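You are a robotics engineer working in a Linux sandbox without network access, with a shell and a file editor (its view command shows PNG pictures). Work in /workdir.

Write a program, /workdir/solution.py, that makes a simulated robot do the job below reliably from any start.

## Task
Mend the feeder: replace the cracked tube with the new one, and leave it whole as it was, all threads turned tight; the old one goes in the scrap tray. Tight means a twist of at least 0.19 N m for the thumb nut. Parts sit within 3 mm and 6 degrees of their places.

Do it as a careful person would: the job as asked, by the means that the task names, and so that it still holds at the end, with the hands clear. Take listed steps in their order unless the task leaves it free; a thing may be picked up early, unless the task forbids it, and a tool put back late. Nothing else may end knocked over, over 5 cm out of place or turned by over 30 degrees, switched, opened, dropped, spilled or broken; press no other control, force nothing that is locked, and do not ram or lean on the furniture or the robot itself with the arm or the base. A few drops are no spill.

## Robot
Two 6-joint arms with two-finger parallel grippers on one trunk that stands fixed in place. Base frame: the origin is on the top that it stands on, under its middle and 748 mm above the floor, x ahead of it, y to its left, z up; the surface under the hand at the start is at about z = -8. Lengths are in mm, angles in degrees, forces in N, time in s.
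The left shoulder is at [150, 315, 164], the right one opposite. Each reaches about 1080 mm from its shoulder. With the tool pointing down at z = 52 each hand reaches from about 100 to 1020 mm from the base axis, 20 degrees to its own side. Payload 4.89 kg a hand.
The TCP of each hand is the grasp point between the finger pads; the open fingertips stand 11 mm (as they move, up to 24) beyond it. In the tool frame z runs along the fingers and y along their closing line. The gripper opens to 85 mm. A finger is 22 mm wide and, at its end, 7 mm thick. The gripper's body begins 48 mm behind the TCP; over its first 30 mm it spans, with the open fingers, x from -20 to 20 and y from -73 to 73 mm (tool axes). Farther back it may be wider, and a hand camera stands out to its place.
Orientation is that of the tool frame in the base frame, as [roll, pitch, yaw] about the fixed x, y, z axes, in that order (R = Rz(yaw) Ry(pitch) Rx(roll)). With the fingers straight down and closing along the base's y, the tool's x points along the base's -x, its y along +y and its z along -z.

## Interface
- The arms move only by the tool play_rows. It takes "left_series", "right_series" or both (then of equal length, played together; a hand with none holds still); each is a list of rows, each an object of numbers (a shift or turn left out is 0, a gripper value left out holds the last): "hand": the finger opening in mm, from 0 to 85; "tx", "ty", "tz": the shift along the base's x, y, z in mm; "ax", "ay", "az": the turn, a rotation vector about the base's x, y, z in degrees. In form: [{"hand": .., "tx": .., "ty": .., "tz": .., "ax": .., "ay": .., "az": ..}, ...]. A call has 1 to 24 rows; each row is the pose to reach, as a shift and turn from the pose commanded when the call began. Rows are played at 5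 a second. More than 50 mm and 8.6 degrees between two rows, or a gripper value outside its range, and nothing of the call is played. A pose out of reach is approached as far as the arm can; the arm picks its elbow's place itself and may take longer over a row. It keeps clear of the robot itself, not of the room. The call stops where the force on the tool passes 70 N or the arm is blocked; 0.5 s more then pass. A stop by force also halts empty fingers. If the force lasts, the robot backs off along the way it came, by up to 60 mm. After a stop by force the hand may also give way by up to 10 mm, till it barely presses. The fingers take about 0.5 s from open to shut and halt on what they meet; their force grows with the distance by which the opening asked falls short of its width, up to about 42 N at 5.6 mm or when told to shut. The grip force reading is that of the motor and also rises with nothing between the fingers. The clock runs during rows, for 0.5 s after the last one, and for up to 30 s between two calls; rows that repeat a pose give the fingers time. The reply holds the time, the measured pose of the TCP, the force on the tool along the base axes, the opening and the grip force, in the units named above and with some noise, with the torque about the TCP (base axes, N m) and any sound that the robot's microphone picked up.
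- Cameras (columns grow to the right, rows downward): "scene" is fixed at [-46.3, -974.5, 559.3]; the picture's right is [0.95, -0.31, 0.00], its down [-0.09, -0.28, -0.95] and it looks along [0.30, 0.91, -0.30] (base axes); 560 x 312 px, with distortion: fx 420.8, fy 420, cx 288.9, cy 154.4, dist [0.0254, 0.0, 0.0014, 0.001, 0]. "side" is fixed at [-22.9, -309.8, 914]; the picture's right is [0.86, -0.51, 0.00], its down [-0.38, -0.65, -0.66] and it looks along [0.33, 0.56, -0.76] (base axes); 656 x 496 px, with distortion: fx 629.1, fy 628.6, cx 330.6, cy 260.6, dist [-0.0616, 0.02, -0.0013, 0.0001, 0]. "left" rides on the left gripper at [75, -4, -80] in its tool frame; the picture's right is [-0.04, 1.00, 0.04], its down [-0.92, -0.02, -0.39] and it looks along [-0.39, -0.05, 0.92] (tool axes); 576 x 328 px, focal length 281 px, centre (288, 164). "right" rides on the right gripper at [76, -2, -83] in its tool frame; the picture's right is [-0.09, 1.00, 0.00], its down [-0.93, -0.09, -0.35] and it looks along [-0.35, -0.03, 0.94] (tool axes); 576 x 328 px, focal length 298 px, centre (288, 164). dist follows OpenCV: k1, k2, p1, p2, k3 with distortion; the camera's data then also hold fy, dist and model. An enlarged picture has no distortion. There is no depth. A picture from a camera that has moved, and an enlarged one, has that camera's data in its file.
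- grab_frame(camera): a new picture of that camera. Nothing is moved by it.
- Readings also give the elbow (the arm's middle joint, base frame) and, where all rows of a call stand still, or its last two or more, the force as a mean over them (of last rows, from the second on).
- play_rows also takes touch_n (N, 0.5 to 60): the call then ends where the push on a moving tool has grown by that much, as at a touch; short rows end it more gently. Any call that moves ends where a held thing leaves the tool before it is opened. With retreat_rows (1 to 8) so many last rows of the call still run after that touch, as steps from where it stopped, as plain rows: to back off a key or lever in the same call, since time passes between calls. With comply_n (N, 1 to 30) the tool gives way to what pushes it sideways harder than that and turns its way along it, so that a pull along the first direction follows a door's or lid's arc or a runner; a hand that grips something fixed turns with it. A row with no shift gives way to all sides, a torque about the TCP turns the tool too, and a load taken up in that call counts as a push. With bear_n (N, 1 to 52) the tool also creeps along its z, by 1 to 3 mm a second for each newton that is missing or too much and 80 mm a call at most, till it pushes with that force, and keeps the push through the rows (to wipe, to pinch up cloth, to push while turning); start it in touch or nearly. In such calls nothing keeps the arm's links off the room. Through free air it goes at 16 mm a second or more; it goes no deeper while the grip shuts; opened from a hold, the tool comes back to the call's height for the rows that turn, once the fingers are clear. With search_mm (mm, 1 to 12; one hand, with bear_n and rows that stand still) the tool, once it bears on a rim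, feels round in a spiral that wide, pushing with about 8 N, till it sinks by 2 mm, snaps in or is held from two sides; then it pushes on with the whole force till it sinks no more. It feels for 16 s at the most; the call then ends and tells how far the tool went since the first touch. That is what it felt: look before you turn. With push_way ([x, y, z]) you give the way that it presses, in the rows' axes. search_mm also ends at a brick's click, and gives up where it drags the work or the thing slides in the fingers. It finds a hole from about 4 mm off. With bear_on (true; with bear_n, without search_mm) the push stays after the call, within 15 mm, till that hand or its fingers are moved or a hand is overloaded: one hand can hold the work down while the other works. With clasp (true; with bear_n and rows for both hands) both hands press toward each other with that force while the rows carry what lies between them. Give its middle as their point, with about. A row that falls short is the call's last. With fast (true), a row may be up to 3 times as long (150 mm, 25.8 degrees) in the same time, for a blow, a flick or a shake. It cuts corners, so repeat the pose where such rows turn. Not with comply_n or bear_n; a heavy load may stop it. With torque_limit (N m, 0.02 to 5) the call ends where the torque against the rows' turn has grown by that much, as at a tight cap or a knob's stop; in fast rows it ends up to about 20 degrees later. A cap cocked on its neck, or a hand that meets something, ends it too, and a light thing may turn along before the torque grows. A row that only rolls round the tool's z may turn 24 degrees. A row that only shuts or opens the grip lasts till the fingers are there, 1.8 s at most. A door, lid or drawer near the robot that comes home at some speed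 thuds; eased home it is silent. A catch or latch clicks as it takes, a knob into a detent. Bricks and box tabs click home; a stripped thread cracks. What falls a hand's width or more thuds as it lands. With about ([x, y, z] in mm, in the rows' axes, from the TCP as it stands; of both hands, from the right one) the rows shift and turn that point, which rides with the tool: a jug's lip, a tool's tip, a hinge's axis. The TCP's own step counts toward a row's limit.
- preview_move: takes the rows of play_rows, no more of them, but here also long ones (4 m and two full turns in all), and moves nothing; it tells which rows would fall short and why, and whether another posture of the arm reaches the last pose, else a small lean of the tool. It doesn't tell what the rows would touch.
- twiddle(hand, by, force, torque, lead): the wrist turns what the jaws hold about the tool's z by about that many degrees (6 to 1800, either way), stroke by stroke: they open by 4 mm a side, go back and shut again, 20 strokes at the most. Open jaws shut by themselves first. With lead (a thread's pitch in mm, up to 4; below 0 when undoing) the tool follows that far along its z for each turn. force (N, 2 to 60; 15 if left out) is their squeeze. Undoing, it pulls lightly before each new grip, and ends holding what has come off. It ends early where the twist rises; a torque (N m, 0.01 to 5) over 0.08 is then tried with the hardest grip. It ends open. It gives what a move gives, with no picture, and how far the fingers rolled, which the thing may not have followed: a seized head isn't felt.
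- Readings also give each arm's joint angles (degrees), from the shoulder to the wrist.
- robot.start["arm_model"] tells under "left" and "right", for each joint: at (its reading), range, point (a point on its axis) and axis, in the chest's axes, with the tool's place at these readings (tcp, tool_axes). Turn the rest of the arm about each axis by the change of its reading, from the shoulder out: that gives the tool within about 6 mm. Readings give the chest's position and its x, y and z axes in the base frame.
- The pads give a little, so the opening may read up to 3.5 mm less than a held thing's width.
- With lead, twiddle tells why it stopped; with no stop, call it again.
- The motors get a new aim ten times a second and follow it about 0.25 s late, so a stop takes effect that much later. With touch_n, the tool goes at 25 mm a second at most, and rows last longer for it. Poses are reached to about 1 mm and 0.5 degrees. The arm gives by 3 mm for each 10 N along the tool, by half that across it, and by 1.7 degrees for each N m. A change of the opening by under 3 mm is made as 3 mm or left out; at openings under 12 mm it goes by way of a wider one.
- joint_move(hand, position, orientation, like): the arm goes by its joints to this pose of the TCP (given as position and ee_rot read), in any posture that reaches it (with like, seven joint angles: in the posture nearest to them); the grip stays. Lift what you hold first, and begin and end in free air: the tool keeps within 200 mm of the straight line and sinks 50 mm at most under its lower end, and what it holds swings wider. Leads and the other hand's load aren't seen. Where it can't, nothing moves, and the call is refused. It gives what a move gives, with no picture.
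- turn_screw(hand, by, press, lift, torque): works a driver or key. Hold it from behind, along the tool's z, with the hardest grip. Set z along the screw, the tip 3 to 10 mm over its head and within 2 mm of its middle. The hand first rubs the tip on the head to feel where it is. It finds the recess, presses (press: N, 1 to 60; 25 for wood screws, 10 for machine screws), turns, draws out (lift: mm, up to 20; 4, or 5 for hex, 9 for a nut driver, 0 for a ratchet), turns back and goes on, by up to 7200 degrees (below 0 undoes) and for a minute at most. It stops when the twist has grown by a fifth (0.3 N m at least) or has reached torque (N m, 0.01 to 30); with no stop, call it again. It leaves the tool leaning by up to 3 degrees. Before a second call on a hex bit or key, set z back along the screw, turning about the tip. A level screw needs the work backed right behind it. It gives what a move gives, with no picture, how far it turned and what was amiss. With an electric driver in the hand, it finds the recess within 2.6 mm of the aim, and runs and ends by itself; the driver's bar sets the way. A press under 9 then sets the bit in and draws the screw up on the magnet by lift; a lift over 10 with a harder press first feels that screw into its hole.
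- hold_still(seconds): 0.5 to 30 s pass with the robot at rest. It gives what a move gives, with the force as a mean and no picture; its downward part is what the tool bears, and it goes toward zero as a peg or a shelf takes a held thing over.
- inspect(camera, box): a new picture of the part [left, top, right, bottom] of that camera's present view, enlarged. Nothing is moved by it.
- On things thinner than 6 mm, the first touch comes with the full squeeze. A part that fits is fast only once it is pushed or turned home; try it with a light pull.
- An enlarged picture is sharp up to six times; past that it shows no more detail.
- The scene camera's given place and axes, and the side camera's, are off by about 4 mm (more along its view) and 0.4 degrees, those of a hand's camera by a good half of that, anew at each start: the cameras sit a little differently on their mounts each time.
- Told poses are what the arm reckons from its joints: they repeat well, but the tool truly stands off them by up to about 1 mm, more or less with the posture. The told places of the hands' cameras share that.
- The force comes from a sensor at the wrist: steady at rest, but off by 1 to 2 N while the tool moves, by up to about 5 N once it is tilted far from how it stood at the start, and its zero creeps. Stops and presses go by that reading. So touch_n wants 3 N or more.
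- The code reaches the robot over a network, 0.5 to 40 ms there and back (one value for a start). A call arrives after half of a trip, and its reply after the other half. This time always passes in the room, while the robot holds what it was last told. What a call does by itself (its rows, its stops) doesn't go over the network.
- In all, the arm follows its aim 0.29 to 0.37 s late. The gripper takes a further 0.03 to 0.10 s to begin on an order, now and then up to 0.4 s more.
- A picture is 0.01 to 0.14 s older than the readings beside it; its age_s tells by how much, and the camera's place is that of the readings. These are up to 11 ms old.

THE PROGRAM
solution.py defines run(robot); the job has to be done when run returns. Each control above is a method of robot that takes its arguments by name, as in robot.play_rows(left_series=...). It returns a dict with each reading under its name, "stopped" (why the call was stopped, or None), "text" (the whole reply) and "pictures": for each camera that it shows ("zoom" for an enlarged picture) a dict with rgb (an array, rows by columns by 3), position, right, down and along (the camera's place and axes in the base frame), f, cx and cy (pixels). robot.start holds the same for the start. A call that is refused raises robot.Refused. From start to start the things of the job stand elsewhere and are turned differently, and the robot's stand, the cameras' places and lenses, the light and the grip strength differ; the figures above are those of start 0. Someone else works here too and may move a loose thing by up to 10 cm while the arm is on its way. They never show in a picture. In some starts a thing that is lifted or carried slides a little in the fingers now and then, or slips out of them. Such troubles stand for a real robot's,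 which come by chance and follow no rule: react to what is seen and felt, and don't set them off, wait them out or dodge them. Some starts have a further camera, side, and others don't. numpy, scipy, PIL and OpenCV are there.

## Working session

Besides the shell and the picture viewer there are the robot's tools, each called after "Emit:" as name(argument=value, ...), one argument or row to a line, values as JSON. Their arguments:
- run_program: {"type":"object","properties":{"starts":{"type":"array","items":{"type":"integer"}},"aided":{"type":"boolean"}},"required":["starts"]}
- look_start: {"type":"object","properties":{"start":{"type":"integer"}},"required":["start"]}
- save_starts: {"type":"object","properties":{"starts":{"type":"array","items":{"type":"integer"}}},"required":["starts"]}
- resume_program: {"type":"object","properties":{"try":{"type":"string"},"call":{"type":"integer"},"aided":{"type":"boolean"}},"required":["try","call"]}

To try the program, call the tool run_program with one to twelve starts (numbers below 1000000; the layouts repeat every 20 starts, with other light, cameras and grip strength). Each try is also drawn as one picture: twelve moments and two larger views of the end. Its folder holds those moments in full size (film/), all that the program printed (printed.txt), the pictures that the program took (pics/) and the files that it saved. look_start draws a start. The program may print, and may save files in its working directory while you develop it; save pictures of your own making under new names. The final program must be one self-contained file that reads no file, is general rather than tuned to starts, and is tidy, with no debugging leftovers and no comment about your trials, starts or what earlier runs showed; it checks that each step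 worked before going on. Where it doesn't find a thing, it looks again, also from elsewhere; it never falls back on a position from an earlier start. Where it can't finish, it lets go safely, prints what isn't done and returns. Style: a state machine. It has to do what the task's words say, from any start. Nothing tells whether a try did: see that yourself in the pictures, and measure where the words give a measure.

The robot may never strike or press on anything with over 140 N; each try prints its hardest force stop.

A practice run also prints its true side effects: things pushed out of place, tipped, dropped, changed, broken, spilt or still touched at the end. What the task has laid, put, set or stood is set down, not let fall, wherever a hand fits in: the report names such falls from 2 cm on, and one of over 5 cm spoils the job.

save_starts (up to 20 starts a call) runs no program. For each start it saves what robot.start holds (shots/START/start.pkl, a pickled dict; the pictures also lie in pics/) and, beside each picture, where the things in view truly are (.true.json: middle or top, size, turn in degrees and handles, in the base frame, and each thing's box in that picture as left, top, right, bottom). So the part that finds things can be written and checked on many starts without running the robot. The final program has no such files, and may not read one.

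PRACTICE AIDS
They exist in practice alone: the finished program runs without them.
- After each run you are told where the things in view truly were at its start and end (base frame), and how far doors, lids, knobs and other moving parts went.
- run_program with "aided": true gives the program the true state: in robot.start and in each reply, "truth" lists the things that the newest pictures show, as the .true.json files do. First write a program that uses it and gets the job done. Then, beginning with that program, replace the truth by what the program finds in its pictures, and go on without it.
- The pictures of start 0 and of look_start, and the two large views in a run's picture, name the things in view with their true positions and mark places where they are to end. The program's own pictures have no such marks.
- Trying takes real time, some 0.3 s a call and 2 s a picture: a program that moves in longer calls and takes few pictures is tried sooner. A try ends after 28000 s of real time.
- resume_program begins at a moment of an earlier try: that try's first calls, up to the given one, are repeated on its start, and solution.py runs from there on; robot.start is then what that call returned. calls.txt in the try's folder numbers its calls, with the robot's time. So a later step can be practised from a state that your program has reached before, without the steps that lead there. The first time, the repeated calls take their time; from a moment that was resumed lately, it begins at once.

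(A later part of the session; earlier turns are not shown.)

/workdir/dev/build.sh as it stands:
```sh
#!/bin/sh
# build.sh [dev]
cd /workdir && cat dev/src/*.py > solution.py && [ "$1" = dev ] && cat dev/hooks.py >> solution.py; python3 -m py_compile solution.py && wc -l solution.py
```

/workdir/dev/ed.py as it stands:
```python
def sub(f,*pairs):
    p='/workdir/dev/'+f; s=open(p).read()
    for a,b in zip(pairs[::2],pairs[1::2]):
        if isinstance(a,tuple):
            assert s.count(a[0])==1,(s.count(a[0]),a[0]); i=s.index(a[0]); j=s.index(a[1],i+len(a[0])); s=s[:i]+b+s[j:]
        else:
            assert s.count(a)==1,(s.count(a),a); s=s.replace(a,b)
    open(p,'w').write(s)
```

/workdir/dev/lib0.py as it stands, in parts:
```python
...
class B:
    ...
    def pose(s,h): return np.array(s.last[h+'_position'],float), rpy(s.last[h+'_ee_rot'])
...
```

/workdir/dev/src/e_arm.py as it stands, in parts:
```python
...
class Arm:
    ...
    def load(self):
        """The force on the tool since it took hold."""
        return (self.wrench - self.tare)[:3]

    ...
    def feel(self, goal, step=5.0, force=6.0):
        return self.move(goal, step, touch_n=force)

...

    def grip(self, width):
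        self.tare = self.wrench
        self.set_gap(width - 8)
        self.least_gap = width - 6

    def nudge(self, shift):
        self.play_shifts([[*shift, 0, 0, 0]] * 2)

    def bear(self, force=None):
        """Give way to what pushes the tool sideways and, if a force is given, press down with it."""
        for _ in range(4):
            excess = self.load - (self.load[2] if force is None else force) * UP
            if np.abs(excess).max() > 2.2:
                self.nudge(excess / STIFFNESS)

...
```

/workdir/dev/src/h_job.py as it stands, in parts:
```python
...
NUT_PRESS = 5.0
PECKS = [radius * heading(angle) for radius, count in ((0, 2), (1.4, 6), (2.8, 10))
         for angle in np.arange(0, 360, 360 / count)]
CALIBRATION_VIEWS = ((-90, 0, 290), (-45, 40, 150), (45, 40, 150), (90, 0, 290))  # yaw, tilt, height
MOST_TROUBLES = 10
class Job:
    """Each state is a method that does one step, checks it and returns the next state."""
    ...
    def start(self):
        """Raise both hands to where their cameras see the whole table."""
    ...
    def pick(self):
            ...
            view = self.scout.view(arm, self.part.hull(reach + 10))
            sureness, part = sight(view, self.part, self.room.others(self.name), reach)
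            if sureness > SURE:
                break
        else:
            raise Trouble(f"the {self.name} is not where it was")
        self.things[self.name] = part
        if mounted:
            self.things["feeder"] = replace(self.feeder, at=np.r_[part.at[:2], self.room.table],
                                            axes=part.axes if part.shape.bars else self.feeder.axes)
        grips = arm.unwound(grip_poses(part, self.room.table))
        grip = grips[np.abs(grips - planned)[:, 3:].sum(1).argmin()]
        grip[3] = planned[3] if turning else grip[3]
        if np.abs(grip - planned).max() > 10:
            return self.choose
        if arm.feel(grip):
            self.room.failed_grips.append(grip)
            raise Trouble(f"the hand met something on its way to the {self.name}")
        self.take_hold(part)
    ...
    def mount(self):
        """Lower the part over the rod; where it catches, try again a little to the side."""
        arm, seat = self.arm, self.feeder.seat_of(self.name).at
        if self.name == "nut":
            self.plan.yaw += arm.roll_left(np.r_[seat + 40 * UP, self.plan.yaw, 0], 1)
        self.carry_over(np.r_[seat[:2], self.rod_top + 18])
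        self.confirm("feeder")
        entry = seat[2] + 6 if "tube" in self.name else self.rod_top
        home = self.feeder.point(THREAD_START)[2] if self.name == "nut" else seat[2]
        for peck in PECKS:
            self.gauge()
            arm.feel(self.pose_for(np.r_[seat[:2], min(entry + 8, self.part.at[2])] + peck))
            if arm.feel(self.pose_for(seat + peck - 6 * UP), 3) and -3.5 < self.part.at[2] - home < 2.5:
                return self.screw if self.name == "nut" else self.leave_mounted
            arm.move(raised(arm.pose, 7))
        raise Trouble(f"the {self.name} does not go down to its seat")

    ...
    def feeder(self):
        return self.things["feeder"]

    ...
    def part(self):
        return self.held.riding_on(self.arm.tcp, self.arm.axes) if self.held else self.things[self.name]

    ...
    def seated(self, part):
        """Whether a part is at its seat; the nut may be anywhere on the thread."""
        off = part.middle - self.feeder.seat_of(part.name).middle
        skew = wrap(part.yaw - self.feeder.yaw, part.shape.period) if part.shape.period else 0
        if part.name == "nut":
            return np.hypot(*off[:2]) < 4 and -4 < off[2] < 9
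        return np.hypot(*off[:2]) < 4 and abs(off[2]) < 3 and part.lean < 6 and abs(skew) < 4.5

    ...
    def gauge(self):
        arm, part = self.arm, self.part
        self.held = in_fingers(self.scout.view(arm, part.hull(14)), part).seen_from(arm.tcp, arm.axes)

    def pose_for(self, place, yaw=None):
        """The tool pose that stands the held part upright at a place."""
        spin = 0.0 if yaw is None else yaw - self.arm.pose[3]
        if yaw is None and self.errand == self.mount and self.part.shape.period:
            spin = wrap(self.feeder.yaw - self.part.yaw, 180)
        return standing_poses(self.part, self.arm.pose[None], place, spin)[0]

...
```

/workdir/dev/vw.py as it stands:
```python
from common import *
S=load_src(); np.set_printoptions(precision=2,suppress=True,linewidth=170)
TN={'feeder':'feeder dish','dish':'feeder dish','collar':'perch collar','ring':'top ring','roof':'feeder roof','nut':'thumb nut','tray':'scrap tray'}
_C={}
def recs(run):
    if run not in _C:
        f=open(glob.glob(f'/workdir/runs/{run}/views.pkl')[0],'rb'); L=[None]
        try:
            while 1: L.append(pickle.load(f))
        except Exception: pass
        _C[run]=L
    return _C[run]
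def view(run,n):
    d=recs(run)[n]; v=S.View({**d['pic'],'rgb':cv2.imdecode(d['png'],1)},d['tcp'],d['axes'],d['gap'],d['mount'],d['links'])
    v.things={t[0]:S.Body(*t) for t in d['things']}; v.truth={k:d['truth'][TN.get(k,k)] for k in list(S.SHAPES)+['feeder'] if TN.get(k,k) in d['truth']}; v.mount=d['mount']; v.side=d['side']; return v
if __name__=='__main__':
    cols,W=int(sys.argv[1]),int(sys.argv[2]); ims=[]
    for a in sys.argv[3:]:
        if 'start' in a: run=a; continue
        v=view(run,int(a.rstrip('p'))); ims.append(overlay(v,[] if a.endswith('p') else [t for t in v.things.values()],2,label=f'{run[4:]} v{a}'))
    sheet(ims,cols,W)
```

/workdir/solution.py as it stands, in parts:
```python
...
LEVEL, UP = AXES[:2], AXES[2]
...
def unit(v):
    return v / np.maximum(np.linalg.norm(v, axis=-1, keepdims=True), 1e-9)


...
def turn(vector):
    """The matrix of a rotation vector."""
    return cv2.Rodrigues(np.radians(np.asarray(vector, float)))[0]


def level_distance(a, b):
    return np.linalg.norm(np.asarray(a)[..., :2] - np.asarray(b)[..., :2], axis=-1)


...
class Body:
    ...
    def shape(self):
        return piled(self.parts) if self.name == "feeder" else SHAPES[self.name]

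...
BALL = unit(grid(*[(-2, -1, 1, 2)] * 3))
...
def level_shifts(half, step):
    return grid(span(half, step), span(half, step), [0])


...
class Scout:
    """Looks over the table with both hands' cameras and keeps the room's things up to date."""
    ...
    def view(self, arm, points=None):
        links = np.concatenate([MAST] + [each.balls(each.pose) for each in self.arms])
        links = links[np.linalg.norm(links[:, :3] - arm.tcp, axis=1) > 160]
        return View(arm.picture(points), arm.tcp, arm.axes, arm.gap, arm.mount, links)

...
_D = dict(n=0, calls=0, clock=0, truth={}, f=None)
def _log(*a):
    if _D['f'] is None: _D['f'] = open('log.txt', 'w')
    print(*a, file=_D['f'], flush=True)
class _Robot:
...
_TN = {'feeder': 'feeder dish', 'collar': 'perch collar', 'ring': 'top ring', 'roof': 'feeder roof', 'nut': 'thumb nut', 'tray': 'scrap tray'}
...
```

```bash
cd /workdir/dev && python3 - <<'E'
from ed import sub
sub('src/h_job.py',
('PECKS = [','CALIBRATION_VIEWS'),
'''PECKS = [np.zeros(3)] + sorted(level_shifts(5.3, 1.3), key=lambda shift: np.hypot(shift[0] / 1.8, shift[1]))[:27]
''',
'''            self.things["feeder"] = replace(self.feeder, at=np.r_[part.at[:2], self.room.table],
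                                            axes=part.axes if part.shape.bars else self.feeder.axes)
''','''            as_found = part.shape.bars and "cracked tube" in self.feeder.parts
            self.things["feeder"] = replace(self.feeder, at=np.r_[part.at[:2], self.room.table],
                                            axes=part.axes if as_found else self.feeder.axes)
''',
('''        for peck in PECKS:''','''                return self.screw if self.name == "nut" else self.leave_mounted'''),
'''        arm.zero()
        for peck in PECKS:
            self.gauge()
            spot = seat + turn(arm.pose[3] * UP) @ peck
            arm.feel(self.pose_for(np.r_[spot[:2], min(entry + 8, self.part.at[2])]))
            push = arm.load * [1, 1, 0]
            if self.part.at[2] < entry and np.linalg.norm(push) > 2.5:
                arm.bear()
                arm.nudge(0.7 * unit(push))
                spot = seat = np.r_[self.part.at[:2], seat[2]]
            if arm.feel(self.pose_for(spot - 6 * UP), 3) and -3.5 < self.part.at[2] - home < 2.5:
''',
'abs(skew) < 4.5','abs(skew) < 3.5',
'''where it catches, try again a little to the side."""''','''where it catches, try a little aside or as the rod pushes it."""''')
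sub('src/e_arm.py',
'''    def grip(self, width):
        self.tare = self.wrench
''','''    def zero(self):
        self.tare = self.wrench

    def grip(self, width):
        self.zero()
''','since it took hold','since it was zeroed')
E
cat > drop.py <<'E'

# ---- forced drops
_X = dict(done=set(), left=None, rng=None, key=None)
_call0 = _Robot.__getattr__
def _ga(s, k):
    f = _call0(s, k)
    if k != 'play_rows': return f
    def call(**kw):
        j = _D['job']
        if _X['rng'] is None: _X['rng'] = np.random.default_rng(int(abs(s.start['left_position'][0] * 1000 + s.start['pictures']['left']['f'] * 77)) + SEED)
        names = []; fr = _sys._getframe(1)
        while fr: names.append(fr.f_code.co_name); fr = fr.f_back
        key = (j.name, j.errand and j.errand.__name__)
        if j.held and key not in _X['done'] and {'lift', 'put_aside', 'scrap', 'mount'} & set(names) and 'free_hand' not in names:
            if _X['key'] != key:
                _X['key'] = key; _X['left'] = int(_X['rng'].uniform(3, 38)) if _X['rng'].random() < CHANCE(*key) else 10 ** 6
            side = j.arm.side + '_series'; rows = kw[side]
            if _X['left'] < len(rows):
                _X['done'].add(key); rows[_X['left']]['hand'] = min(85.0, j.arm.gap + 14)
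                z = j.part.middle + [rows[_X['left']][c] for c in ('tx', 'ty', 'tz')]
                f(**kw); rep = f(**{side: [{'hand': j.arm.gap - 8}, {}, {}]})
                _log(f"DROP {key} at {z}"); _X['last'] = (j.name, z)
                return rep
            _X['left'] -= len(rows)
        return f(**kw)
    return call
_Robot.__getattr__ = _ga
_fa = Scout.find_again
def _find_again(s, lost):
    t = None
    for arm in s.arms:
        s.view(arm); t = _D['truth'].get(_TN.get(lost.name, lost.name)) or t
    at = _X.get('last', (0, np.zeros(3)))[1]; f = s.things.get('feeder', lost).at
    msg = f"{lost.name[:5]} h{at[2]:.0f} r{level_distance(at, f):.0f}>" + (f"d{level_distance(t['centre'], at):.0f} r{level_distance(t['centre'], f):.0f} z{t['centre'][2] - s.room.table:.0f} t{t['tilt']}" if t else 'gone')
    if t:
        for arm in s.arms: s.view(arm, np.array(t['centre']) + 55 * BALL)
    _log('LANDED', msg, f"v{_D['n']}")
    try:
        _fa(s, lost); g = s.things[lost.name]
        print(msg, f"seen {g.lean:.0f} e{np.linalg.norm(g.middle - t['centre']) if t else -1:.0f}")
    except Trouble:
        print(msg, 'UNSEEN')
        if not SKIP: raise
Scout.find_again = _find_again
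_ne = Job.next_errand
def _next(j):
    name, errand = _ne(j)
    if SKIP:
        _X[name] = _X.get(name, 0) + 1
        if errand == j.mount or name == 'cracked tube' and (name not in j.things and name not in j.feeder.parts or _X[name] > 5): j.reviewed = True; return 'nut', None
        if _X[name] > 5 and name in j.things: print('skip', name); del j.things[name]; return _next(j)
    return name, errand
Job.next_errand = _next
MOST_TROUBLES = 30
E
./build.sh dev; cat drop.py >> ../solution.py; echo "SEED=0;SKIP=True;CHANCE=lambda n,e:1" >> ../solution.py
```

```text
1649 solution.py
```

Emit:
run_program(
  starts=[0,1,2,3,5,7,8,13],
  aided=true,
)

```text
start 0: the program ran to its end; ended at 489 s after 361 calls; force stops 0; side effects: feeder tube old was dropped, not set down; picture: runs/014_start0/film.png
truly, at the start (base frame, mm): feeder dish middle [209.0, 158.0, 77.0], turned -110.0 degrees; new tube middle [308.0, -21.0, 20.0], turned 160.0 degrees; perch collar middle [209.0, 158.0, 69.0], turned -110.0 degrees; short tube middle [209.0, 158.0, 93.0], turned -110.0 degrees; feeder roof middle [209.0, 158.0, 132.0], turned -110.0 degrees; thumb nut middle [209.0, 158.0, 166.0], turned -110.0 degrees; cracked tube middle [209.0, 158.0, 36.0], turned -110.0 degrees; scrap tray top [228.0, 362.0, -4.0], turned -82.0 degrees; bird seed carton middle [477.0, 613.0, 80.0], turned -46.0 degrees; leaflet middle [489.0, 49.0, 122.0], turned -77.0 degrees; scrap tray middle [228.0, 362.0, 6.0], turned -82.0 degrees
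truly, at the end (base frame, mm): feeder dish middle [202.0, 160.0, 77.0], turned -27.0 degrees; new tube middle [308.0, -21.0, 20.0], turned 160.0 degrees; perch collar middle [241.0, 265.0, 2.0], turned 32.0 degrees; short tube middle [104.0, 249.0, 11.0], turned -71.0 degrees; top ring middle [309.0, 76.0, -2.0], turned -27.0 degrees; feeder roof middle [209.0, -75.0, 11.0], turned -35.0 degrees; thumb nut middle [208.0, 25.0, 6.0], turned 79.0 degrees; cracked tube middle [153.0, 254.0, 16.0], turned -177.0 degrees; scrap tray top [228.0, 363.0, -4.0], turned -82.0 degrees
lift: the part slipped out of the fingers
unscrew: the nut does not come loose
put_aside: the left arm fell short of its goal
put_aside: the part slipped out of the fingers
short h81 r125>d1 r124 z19 t0 seen 0 e1
lift: the part slipped out of the fingers
colla h178 r5>d2 r4 z77 t0 UNSEEN
scrap: the cracked tube did not come down on a bare place
recover: the cracked tube did not come down on a bare place
recover: the cracked tube did not come down on a bare place
recover: the cracked tube did not come down on a bare place
recover: the cracked tube did not come down on a bare place
recover: the left arm fell short of its goal
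recover: there is no place to put the cracked tube down
recover: there is no place to put the cracked tube down
recover: there is no place to put the cracked tube down
recover: there is no place to put the cracked tube down
recover: there is no place to put the cracked tube down
recover: there is no place to put the cracked tube down
recover: there is no place to put the cracked tube down
recover: there is no place to put the cracked tube down
recover: there is no place to put the cracked tube down
recover: the left arm fell short of its goal
recover: the left arm fell short of its goal
recover: the left arm fell short of its goal
recover: the left arm fell short of its goal
recover: the left arm fell short of its goal
recover: the left arm fell short of its goal
recover: the left arm fell short of its goal
recover: the left arm fell short of its goal
recover: the left arm fell short of its goal
recover: the left arm fell short of its goal
give_up: the left arm fell short of its goal
Not done: the new tube is not mounted; the collar is not mounted; the short tube is not mounted; the ring is not mounted; the roof is not mounted; the nut is not mounted; the cracked tube is not in the tray; the nut has not been tightened
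end 489.0 361 105

start 1: the program ran to its end; ended at 360 s after 272 calls; force stops 0; side effects: feeder tube old on the floor; feeder tube old was dropped, not set down; feeder nut was dropped, not set down; picture: runs/014_start1/film.png
truly, at the start (base frame, mm): feeder dish middle [215.0, 56.0, 77.0], turned -78.0 degrees; new tube middle [372.0, 28.0, 20.0], turned 136.0 degrees; perch collar middle [215.0, 56.0, 69.0], turned -78.0 degrees; short tube middle [215.0, 56.0, 93.0], turned -78.0 degrees; feeder roof middle [215.0, 56.0, 132.0], turned -78.0 degrees; thumb nut middle [215.0, 56.0, 166.0], turned -78.0 degrees; cracked tube middle [215.0, 56.0, 36.0], turned -78.0 degrees; scrap tray top [336.0, 388.0, -5.0], turned -113.0 degrees; leaflet middle [554.0, 138.0, 121.0], turned -94.0 degrees; bird seed carton middle [621.0, 558.0, 87.0], turned -30.0 degrees; scrap tray middle [336.0, 388.0, 5.0], turned -113.0 degrees
truly, at the end (base frame, mm): feeder dish middle [215.0, 56.0, 77.0], turned -78.0 degrees; new tube middle [372.0, 28.0, 20.0], turned 136.0 degrees; perch collar middle [143.0, 202.0, 2.0], turned -119.0 degrees; short tube middle [310.0, -25.0, 11.0], turned -65.0 degrees; top ring middle [352.0, 274.0, -2.0], turned -116.0 degrees; feeder roof middle [210.0, -101.0, 11.0], turned -72.0 degrees; thumb nut middle [255.0, 167.0, 6.0], turned -31.0 degrees; cracked tube middle [-760.0, 881.0, -725.0], turned -93.0 degrees; scrap tray top [336.0, 388.0, -5.0], turned -113.0 degrees
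put_aside: the part slipped out of the fingers
nut h193 r127>d10 r117 z15 t0 seen 0 e1
put_aside: the left arm fell short of its goal
put_aside: the part slipped out of the fingers
ring h202 r20>d240 r258 z7 t180 seen 0 e1
lift: the part slipped out of the fingers
put_aside: the left arm fell short of its goal
scrap: the part slipped out of the fingers
crack h212 r82>d1231 r1255 z-716 t90 UNSEEN
end 360.4 272 117

start 2: the program ran to its end; ended at 368 s after 255 calls; force stops 0; side effects: none; picture: runs/014_start2/film.png
truly, at the start (base frame, mm): feeder dish middle [188.0, 71.0, 83.0], turned -66.0 degrees; new tube middle [95.0, -111.0, 26.0], turned -108.0 degrees; perch collar middle [188.0, 71.0, 75.0], turned -66.0 degrees; feeder roof middle [188.0, 71.0, 138.0], turned -66.0 degrees; thumb nut middle [188.0, 71.0, 172.0], turned -66.0 degrees; cracked tube middle [188.0, 71.0, 42.0], turned -66.0 degrees; scrap tray top [231.0, 313.0, 2.0], turned -85.0 degrees; leaflet middle [498.0, -67.0, 130.0], turned -85.0 degrees; bird seed carton middle [509.0, 544.0, 58.0], turned -33.0 degrees; scrap tray middle [231.0, 313.0, 12.0], turned -85.0 degrees
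truly, at the end (base frame, mm): feeder dish middle [188.0, 71.0, 83.0], turned -66.0 degrees; new tube middle [95.0, -111.0, 26.0], turned -108.0 degrees; perch collar middle [254.0, -161.0, 8.0], turned -63.0 degrees; short tube middle [301.0, 24.0, 17.0], turned -67.0 degrees; top ring middle [159.0, -50.0, 4.0], turned -65.0 degrees; feeder roof middle [283.0, 174.0, 17.0], turned -64.0 degrees; thumb nut middle [234.0, -50.0, 12.0], turned -38.0 degrees; cracked tube middle [233.0, 311.0, 30.0], turned -64.0 degrees; scrap tray top [231.0, 313.0, 2.0], turned -85.0 degrees; scrap tray middle [231.0, 313.0, 12.0], turned -85.0 degrees; leaflet middle [498.0, -67.0, 130.0], turned -85.0 degrees; bird seed carton middle [509.0, 544.0, 58.0], turned -33.0 degrees
put_aside: the left arm fell short of its goal
lift: the part slipped out of the fingers
feede h192 r0>d1 r1 z85 t0 seen 0 e2
put_aside: the part slipped out of the fingers
short h87 r130>d9 r122 z19 t0 seen 0 e2
put_aside: the part slipped out of the fingers
colla h48 r233>d12 r242 z10 t0 seen 0 e2
lift: the part slipped out of the fingers
end 367.6 255 90

start 3: the program ran to its end; ended at 367 s after 339 calls; force stops 0; side effects: none; picture: runs/014_start3/film.png
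truly, at the start (base frame, mm): feeder dish middle [350.0, -131.0, 87.0], turned -58.0 degrees; new tube middle [390.0, -275.0, 28.0], turned 86.0 degrees; perch collar middle [350.0, -131.0, 79.0], turned -58.0 degrees; short tube middle [350.0, -131.0, 103.0], turned -58.0 degrees; feeder roof middle [350.0, -131.0, 143.0], turned -58.0 degrees; thumb nut middle [350.0, -131.0, 178.0], turned -58.0 degrees; cracked tube middle [350.0, -131.0, 46.0], turned -58.0 degrees; scrap tray top [347.0, 152.0, 4.0], turned -83.0 degrees; leaflet middle [600.0, -175.0, 139.0], turned -100.0 degrees; scrap tray middle [347.0, 152.0, 13.0], turned -83.0 degrees; bird seed carton middle [637.0, 333.0, 93.0], turned -109.0 degrees
truly, at the end (base frame, mm): feeder dish middle [349.0, -132.0, 87.0], turned -58.0 degrees; new tube middle [390.0, -275.0, 28.0], turned 86.0 degrees; perch collar middle [349.0, -133.0, 79.0], turned -45.0 degrees; short tube middle [260.0, -226.0, 20.0], turned -62.0 degrees; top ring middle [382.0, -9.0, 7.0], turned -55.0 degrees; feeder roof middle [183.0, -125.0, 20.0], turned -60.0 degrees; thumb nut middle [295.0, -52.0, 12.0], turned -31.0 degrees; cracked tube middle [349.0, -132.0, 46.0], turned -58.0 degrees; scrap tray top [347.0, 152.0, 4.0], turned -83.0 degrees
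put_aside: the part slipped out of the fingers
nut h205 r93>d63 r95 z13 t88 seen 0 e47
put_aside: the right arm fell short of its goal
put_aside: the part slipped out of the fingers
ring h149 r136>d10 r126 z8 t0 seen 0 e2
nut h149 r136>d104 r95 z13 t88 seen 0 e9
lift: the part slipped out of the fingers
lift: the part slipped out of the fingers
colla h189 r1>d3 r3 z80 t0 UNSEEN
pick: the fingers did not close on the cracked tube
nut h189 r3>d94 r97 z13 t88 seen 0 e9
lift: the part slipped out of the fingers
crack h112 r0>d3 r3 z47 t0 UNSEEN
end 367.0 339 179

start 5: the program ran to its end; ended at 370 s after 347 calls; force stops 0; side effects: none; picture: runs/014_start5/film.png
truly, at the start (base frame, mm): feeder dish middle [303.0, -107.0, 86.0], turned -17.0 degrees; new tube middle [273.0, -274.0, 22.0], turned -50.0 degrees; perch collar middle [303.0, -107.0, 77.0], turned -17.0 degrees; short tube middle [303.0, -107.0, 103.0], turned -17.0 degrees; feeder roof middle [303.0, -107.0, 146.0], turned -17.0 degrees; thumb nut middle [303.0, -107.0, 183.0], turned -17.0 degrees; cracked tube middle [303.0, -107.0, 41.0], turned -17.0 degrees; scrap tray top [247.0, 201.0, -5.0], turned -65.0 degrees; leaflet middle [567.0, 29.0, 131.0], turned -80.0 degrees
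truly, at the end (base frame, mm): 
put_aside: the part slipped out of the fingers
nut h76 r136>d17 r122 z16 t0 seen 0 e1
put_aside: the part slipped out of the fingers
roof h136 r170>d39 r151 z22 t0 seen 0 e1
put_aside: the part slipped out of the fingers
ring h68 r149>d53 r110 z7 t0 seen 0 e0
put_aside: the part slipped out of the fingers
short h217 r108>gone seen 0 e-1
lift: the part slipped out of the fingers
colla h162 r6>gone UNSEEN
pick: the fingers did not close on the cracked tube
pick: the fingers did not close on the cracked tube
pick: the fingers did not close on the cracked tube
crack h162 r1>gone seen 0 e-1
pick: the cracked tube is not where it was
pick: the cracked tube is not where it was
end 369.4 347 202

start 7: the program ran to its end; ended at 163 s after 146 calls; force stops 0; side effects: none; picture: runs/014_start7/film.png
truly, at the start (base frame, mm): feeder dish middle [232.0, -166.0, 81.0], turned -90.0 degrees; new tube middle [18.0, -237.0, 22.0], turned 74.0 degrees; perch collar middle [232.0, -166.0, 72.0], turned -90.0 degrees; short tube middle [232.0, -166.0, 97.0], turned -90.0 degrees; feeder roof middle [232.0, -166.0, 136.0], turned -90.0 degrees; thumb nut middle [232.0, -166.0, 170.0], turned -90.0 degrees; cracked tube middle [232.0, -166.0, 39.0], turned -90.0 degrees; scrap tray top [307.0, 130.0, -2.0], turned -112.0 degrees; leaflet middle [470.0, -133.0, 136.0], turned -110.0 degrees; bird seed carton middle [604.0, 234.0, 78.0], turned -48.0 degrees
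truly, at the end (base frame, mm): feeder dish middle [232.0, -167.0, 81.0], turned -90.0 degrees; new tube middle [18.0, -237.0, 22.0], turned 74.0 degrees; perch collar middle [232.0, -167.0, 72.0], turned -90.0 degrees; short tube middle [232.0, -167.0, 97.0], turned -90.0 degrees; feeder roof middle [232.0, -167.0, 136.0], turned -90.0 degrees; thumb nut middle [249.0, -123.0, 17.0], turned -19.0 degrees; cracked tube middle [232.0, -167.0, 39.0], turned -90.0 degrees; scrap tray top [307.0, 130.0, -2.0], turned -112.0 degrees
put_aside: the part slipped out of the fingers
nut h197 r76>d30 r46 z23 t86 seen 79 e276
choose: neither arm has room to move the nut
recover: the right arm fell short of its goal
recover: the right arm fell short of its goal
recover: the right arm fell short of its goal
recover: the right arm fell short of its goal
recover: the right arm fell short of its goal
recover: the right arm fell short of its goal
recover: the right arm fell short of its goal
recover: the right arm fell short of its goal
recover: the right arm fell short of its goal
recover: the right arm fell short of its goal
recover: the right arm fell short of its goal
recover: the right arm fell short of its goal
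recover: the right arm fell short of its goal
recover: the right arm fell short of its goal
recover: the right arm fell short of its goal
recover: the right arm fell short of its goal
recover: the right arm fell short of its goal
recover: the right arm fell short of its goal
recover: the right arm fell short of its goal
recover: the right arm fell short of its goal
recover: the right arm fell short of its goal
recover: the right arm fell short of its goal
recover: the right arm fell short of its goal
recover: the right arm fell short of its goal
recover: the right arm fell short of its goal
recover: the right arm fell short of its goal
recover: the right arm fell short of its goal
recover: the right arm fell short of its goal
give_up: the right arm fell short of its goal
Not done: the new tube is not mounted; the nut is not mounted; the cracked tube is not in the tray; the nut has not been tightened
end 163.0 146 50

start 8: the program ran to its end; ended at 347 s after 249 calls; force stops 0; side effects: feeder roof on the floor; picture: runs/014_start8/film.png
truly, at the start (base frame, mm): feeder dish middle [253.0, 155.0, 87.0], turned -124.0 degrees; new tube middle [208.0, -33.0, 25.0], turned 84.0 degrees; perch collar middle [253.0, 155.0, 78.0], turned -124.0 degrees; short tube middle [253.0, 155.0, 104.0], turned -124.0 degrees; feeder roof middle [253.0, 155.0, 145.0], turned -124.0 degrees; thumb nut middle [253.0, 155.0, 181.0], turned -124.0 degrees; cracked tube middle [253.0, 155.0, 43.0], turned -124.0 degrees; scrap tray top [346.0, 361.0, 0.0], turned -102.0 degrees; scrap tray middle [346.0, 361.0, 9.0], turned -102.0 degrees; leaflet middle [520.0, -46.0, 121.0], turned -108.0 degrees; bird seed carton middle [713.0, 507.0, 88.0], turned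 -146.0 degrees
truly, at the end (base frame, mm): feeder dish middle [253.0, 155.0, 87.0], turned -124.0 degrees; new tube middle [208.0, -33.0, 25.0], turned 84.0 degrees; perch collar middle [310.0, -51.0, 7.0], turned -128.0 degrees; short tube middle [385.0, 124.0, 17.0], turned -121.0 degrees; top ring middle [110.0, 124.0, 3.0], turned -125.0 degrees; feeder roof middle [-777.0, 365.0, -721.0], turned 148.0 degrees; thumb nut middle [335.0, 49.0, 11.0], turned -53.0 degrees; cracked tube middle [346.0, 358.0, 29.0], turned -124.0 degrees; scrap tray top [346.0, 361.0, 0.0], turned -102.0 degrees; scrap tray middle [346.0, 361.0, 9.0], turned -102.0 degrees; leaflet middle [520.0, -46.0, 121.0], turned -108.0 degrees; bird seed carton middle [713.0, 507.0, 88.0], turned -146.0 degrees
put_aside: the left arm fell short of its goal
put_aside: the part slipped out of the fingers
roof h216 r75>d987 r1047 z-717 t137 UNSEEN
put_aside: the part slipped out of the fingers
put_aside: the left arm fell short of its goal
lift: the part slipped out of the fingers
end 347.1 249 88

start 13: the program ran to its end; ended at 360 s after 335 calls; force stops 0; side effects: none; picture: runs/014_start13/film.png
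truly, at the start (base frame, mm): feeder dish middle [225.0, 90.0, 80.0], turned -82.0 degrees; new tube middle [372.0, 34.0, 22.0], turned 40.0 degrees; perch collar middle [225.0, 90.0, 72.0], turned -82.0 degrees; short tube middle [225.0, 90.0, 96.0], turned -82.0 degrees; feeder roof middle [225.0, 90.0, 135.0], turned -82.0 degrees; thumb nut middle [225.0, 90.0, 168.0], turned -82.0 degrees; cracked tube middle [225.0, 90.0, 39.0], turned -82.0 degrees; scrap tray top [341.0, 359.0, -2.0], turned -114.0 degrees; leaflet middle [578.0, 54.0, 127.0], turned -90.0 degrees; bird seed carton middle [625.0, 542.0, 89.0], turned -57.0 degrees
truly, at the end (base frame, mm): feeder dish middle [221.0, 93.0, 80.0], turned -77.0 degrees; new tube middle [372.0, 34.0, 22.0], turned 40.0 degrees; perch collar middle [222.0, 93.0, 72.0], turned -77.0 degrees; short tube middle [209.0, 92.0, 98.0], turned -89.0 degrees; top ring middle [350.0, 281.0, 20.0], turned -29.0 degrees; feeder roof middle [211.0, -76.0, 14.0], turned -72.0 degrees; thumb nut middle [333.0, 150.0, 8.0], turned 91.0 degrees; cracked tube middle [221.0, 93.0, 39.0], turned -77.0 degrees; scrap tray top [343.0, 363.0, -2.0], turned -113.0 degrees
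lift: the part slipped out of the fingers
unscrew: the nut does not come loose
put_aside: the roof did not come down on a bare place
put_aside: the part slipped out of the fingers
ring h189 r37>d191 r227 z25 t121 UNSEEN
lift: the part slipped out of the fingers
short h169 r0>d13 r13 z103 t15 UNSEEN
pick: the collar is not where it was
colla h169 r0>d1 r0 z77 t0 UNSEEN
pick: the cracked tube is not where it was
crack h169 r0>d1 r1 z44 t0 UNSEEN
end 360.4 335 170
```

```bash
cd /workdir/dev
for r in $(cd ../runs; grep -l "slipped" 0{09,10,11,13}*/log.txt | cut -d/ -f1); do echo $r; grep -B2 "play_shifts Trouble('the part slipped" ../runs/$r/log.txt | grep "r#" | sed 's/  */ /g' | cut -c1-100;  n=$(grep -B3 "play_shifts Trouble('the part slipped" ../runs/$r/log.txt | grep -o "#[0-9]*" | tail -1 | tr -d '#'); sed -n "$((n+1)),$((n+2))p" ../runs/$r/calls.txt | cut -c1-260; done; head -3 ../runs/013_start50/calls.txt | cut -c1-200
```

```text
010_start6
 r#340 t544 r lift<<module> n3 [186.7 124.1 59.4 89.9 -0.3] g27.2 F[ 0.5 -0.5 -0.8] M-0.01 
341 545.4 s play_rows
342 549.4 s play_rows
010_start9
457 692.1 s play_rows
458 695.8 s play_rows
011_start49
 r#147 t252 r set_down<put_aside n1 [ 360.6 -305.7 87.4 96.4 45.3] g50.8 F[1.6 1.9 1.7] M0.14 
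148 254.6 s play_rows
149 258.5 s play_rows
013_start50
 r#135 t222 l set_down<put_aside n1 [282.6 -32.4 91.6 78.5 45.5] g51.1 F[-0.1 0.7 -0.3] M-0.03 
136 224.8 s play_rows
137 228.9 s play_rows
013_start51
 r#226 t356 r feel<lift n2 [ 101.7 -198.1 30.2 -18.4 45. ] g54.4 F[-0.1 0.7 -0.8] M-0.07 
227 357.2 s play_rows
228 361.3 s play_rows
1 1.7 s play_rows
2 3.1 s play_rows
3 5.3 s play_rowsgrep: 009*/log.txt: No such file or directory
```

```bash
cd /workdir/dev && grep -B3 -A5 "put_aside Trouble('the left arm fell" ../runs/014_start2/log.txt | sed 's/  */ /g' | cut -c1-130; echo; grep -B4 -A4 -m1 "recover Trouble" ../runs/014_start7/log.txt | sed 's/  */ /g' | cut -c1-130
```

```text
 r#107 t180 l set_down<put_aside n1 [285.8 174.2 116.2 20.1 0.4] g23.9 F[0. 0.6 0.2] M-0.01 
DROP ('roof', 'put_aside') at [285.7 174.9 17.1]
 r#109 t186 l feel<set_down n18 [286.2 173.8 43.4 20.1 0.1] g23.9 F[ 1.4 -0.5 7.7] M-0.09 
 !! put_aside Trouble('the left arm fell short of its goal')
STATE recover roof #109 t186
STATE lift roof #109 t186
 r#110 t187 l feel<lift n2 [285. 174.1 47.3 20.1 0.1] g23.9 F[-0.1 0.4 -0.5] M-0.03 
 r#111 t188 l lift<free_hand n3 [285.3 174.1 72.8 20.1 0.1] g23.9 F[ 0. 0.5 -1. ] M-0.03 
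 plan left roof (array([285.3, 174.1, 72.8, 20.1, 0.1]), array([285. , 175. , -2.1]), 20)

 plan left nut None
 !! choose Trouble('neither arm has room to move the nut')
STATE recover nut #117 t135
 r#118 t140 r free_hand<recover n5 [ 311.9 -230.4 676.7 0.1 -18.8] g84.8 F[-0.4 1.1 -0.5] M0.09 
 !! recover Trouble('the right arm fell short of its goal')
STATE recover nut #118 t140
 r#119 t140 r free_hand<recover n5 [ 311.8 -230.5 676.6 0.1 -18.9] g84.8 F[-0.7 1.2 -0.3] M0.09 
 !! recover Trouble('the right arm fell short of its goal')
STATE recover nut #119 t140
```

```bash
cd /workdir/dev && grep -H LANDED ../runs/014*/log.txt | sed 's/.*014_//; s/.log.txt:LANDED//' | awk '{print $1,$2,$(NF-2),$(NF-1),$NF}' | tr '\n' ';'; cat common.py | cut -c1-220
```

```text
start0 short z19 t0 v58;start0 colla z77 t0 v77;start1 nut z15 t0 v25;start1 ring z7 t180 v48;start1 crack z-716 t90 v99;start13 ring z25 t121 v48;start13 short z103 t15 v82;start13 colla z77 t0 v114;start13 crack z44 t0 v150;start2 feede z85 t0 v35;start2 short z19 t0 v55;start2 colla z10 t0 v73;start3 nut z13 t88 v24;start3 ring z8 t0 v66;start3 nut z13 t88 v73;start3 colla z80 t0 v107;start3 nut z13 t88 v140;start3 crack z47 t0 v159;start5 nut z16 t0 v25;start5 roof z22 t0 v39;start5 ring z7 t0 v56;start5 short h217 r108>gone v71;start5 colla h162 r6>gone v94;start5 crack h162 r1>gone v154;start7 nut z23 t86 v30;start8 roof z-717 t137 v33;import json,glob,pickle,numpy as np
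def truth(s):
    T={}
    for f in glob.glob(f'/workdir/shots/{s}/pics/*.true.json'):
        for t in json.load(open(f))['things']:
            T[t['name']+('_top' if 'top' in t else '')]=t
    return T
def start(s): return pickle.load(open(f'/workdir/shots/{s}/start.pkl','rb'))
import cv2,types,sys
def load_src(upto='z'):
    m=types.ModuleType('sol'); sys.modules['sol']=m
    src=''.join(open(f).read() for f in sorted(glob.glob('/workdir/dev/src/*.py')) if f.split('/')[-1][0]<=upto)
    open('/workdir/dev/_sol.py','w').write(src)
    exec(compile(src,'/workdir/dev/_sol.py','exec'),m.__dict__); return m
def overlay(v,things,k=2,others=(),crop=None,label=''):
    im=cv2.resize((v.rgb*255).astype(np.uint8),None,fx=k,fy=k,interpolation=cv2.INTER_CUBIC)[...,::-1].copy()
    allp=[]
    for i,t in enumerate(things):
        _,px,_=v.edges_of(t,[*others,*things[:i],*things[i+1:]])
        for p in px: cv2.circle(im,tuple(np.round(((p+.5)*k-.5)*16).astype(int)),12,(255,0,255),-1,cv2.LINE_AA,4)
        allp+=list(px)
    if crop and allp:
        a=np.array(allp); c=(a.min(0)+a.max(0))/2*k; h=(a.max(0)-a.min(0)).max()*k/2+crop
        im=cv2.getRectSubPix(im,(int(2*h),int(2*h)),tuple(map(float,c)))
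    im=im[::-1,::-1].copy()
    return im,label
def sheet(ims,cols,W,out='/workdir/dev/t.png'):
    o=[]
    for im,lab in ims:
        im=cv2.resize(im,(W,int(im.shape[0]*W/im.shape[1])),interpolation=cv2.INTER_AREA if W<im.shape[1] else cv2.INTER_CUBIC)
        cv2.putText(im,lab,(3,14),0,0.45,(0,0,0),3);cv2.putText(im,lab,(3,14),0,0.45,(0,255,255),1); o.append(im)
    H=max(i.shape[0] for i in o)
    o=[np.vstack([i,np.zeros((H-i.shape[0],W,3),np.uint8)]) for i in o]
    while len(o)%cols: o.append(np.zeros((H,W,3),np.uint8))
    cv2.imwrite(out,np.vstack([np.hstack(o[i:i+cols]) for i in range(0,len(o),cols)]))
```

```bash
cd /workdir/dev && python3 vw.py 4 400 014_start3 23p 24p 106p 107p 014_start7 29p 30p 014_start1 47p 48p 014_start13 47p 48p 81p 82p 014_start5 55p 24p 014_start0 76p 77p
```

```text
(no output)
```

View /workdir/dev/t.png

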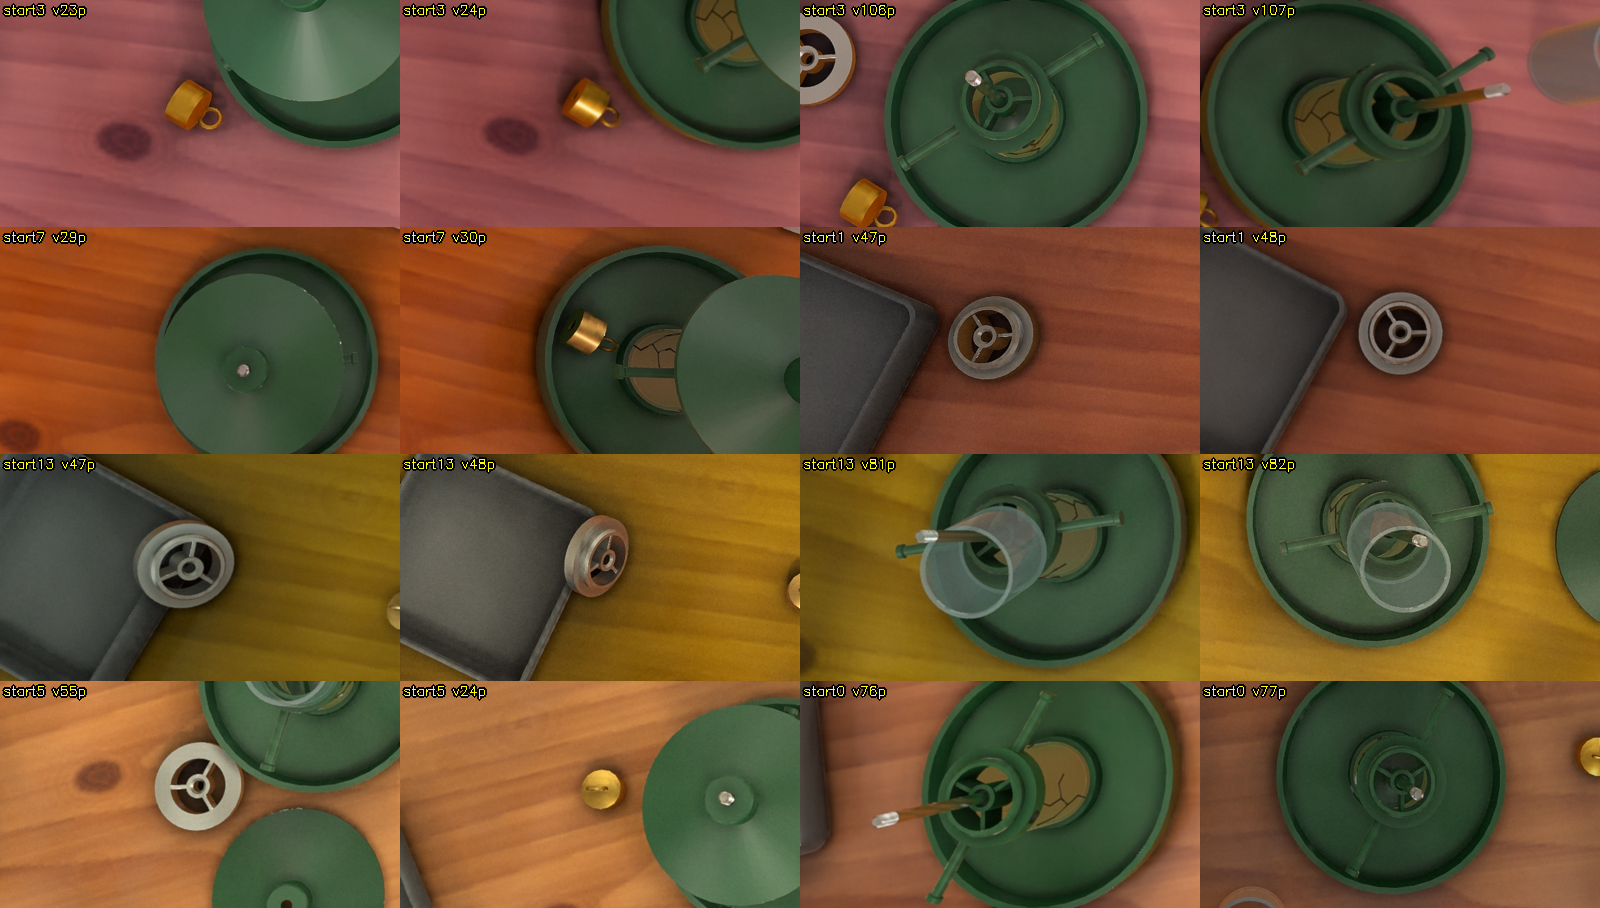

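```bash
cd /workdir/dev && python3 - <<'E'
import re,glob,numpy as np
for run in sorted(glob.glob('/workdir/runs/01[34]*')):
    st=None; o=''; nz=[]; it=0
    for l in open(run+'/log.txt'):
        if l.startswith('STATE'): st=l.split()[1]
        if st=='unscrew' and ' n3 ' in l and 'roll' in l: it+=1
        m=re.match(r'  onrod v(\d+) (\S+) (.*?) mid \[(.*?)\] lean (\S+) yaw (\S+) ?(TRUE \[(.*?)\])?',l)
        if m:
            e=np.array(m[4].split(),float)-np.array(m[8].split(','),float) if m[7] else None
            if st=='review': o+=f" {m[3][:3]}{m[1]}:{m[2][1:]}{'?' if e is None else 'Y' if np.linalg.norm(e)<6 else 'n'}"
            elif m[3]=='nut': nz.append(e[2].round(1))
    print(run[-11:],it,*nz,o)
E
```

```text
013_start41 1 0.2 
013_start44 2 1.3  nut60:.47n nut61:.57n
013_start50 3 0.9  col33:.23n col34:.45n nut73:.34n nut74:.65n
013_start51 4 0.1  new41:.46n new42:.33n col61:.32n col62:.24n
013_start52 2 1.3 
013_start53 2 1.0 
013_start54 3 0.8  new40:.37n new41:.60n
013_start55 2 -0.3  new40:.32n new41:.71n
013_start56 2 1.3 
013_start57 3 -0.4 
/014_start0 14  nut25:.95Y nut26:.96Y sho53:.22n sho54:.43n col72:.72Y col73:.53Y
/014_start1 2  nut20:.70n nut21:.71n rin43:.36? rin44:.36? sho70:.83n sho71:.71Y cra94:.40n cra95:.48n
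014_start13 13  nut19:.91n nut20:.89Y rin43:.35? rin44:.39? sho77:.32n sho78:.51n col109:.37n col110:.58n cra145:.49n cra146:.48Y
/014_start2 1  rin38:.91n rin39:.94Y sho50:.41n sho51:.40n col68:.28n col69:.36n cra86:.92n cra87:.93n
/014_start3 2  nut19:.78n nut20:.37n rin61:.36n rin62:.24? sho88:.94Y sho89:.88Y col102:.68Y col103:.73n cra154:.58Y cra155:.60Y
/014_start5 2  nut20:.53n nut21:.39n roo34:.28n roo35:.10n rin51:.38n rin52:.30n sho68:.45? sho69:.27? col91:.53? col92:.73? cra151:.52? cra152:.66?
/014_start7 2  nut25:.59n nut26:.33n
/014_start8 2  roo28:.06n roo29:.45n sho62:.54Y sho63:.94Y cra84:.93Y cra85:.97Y
```

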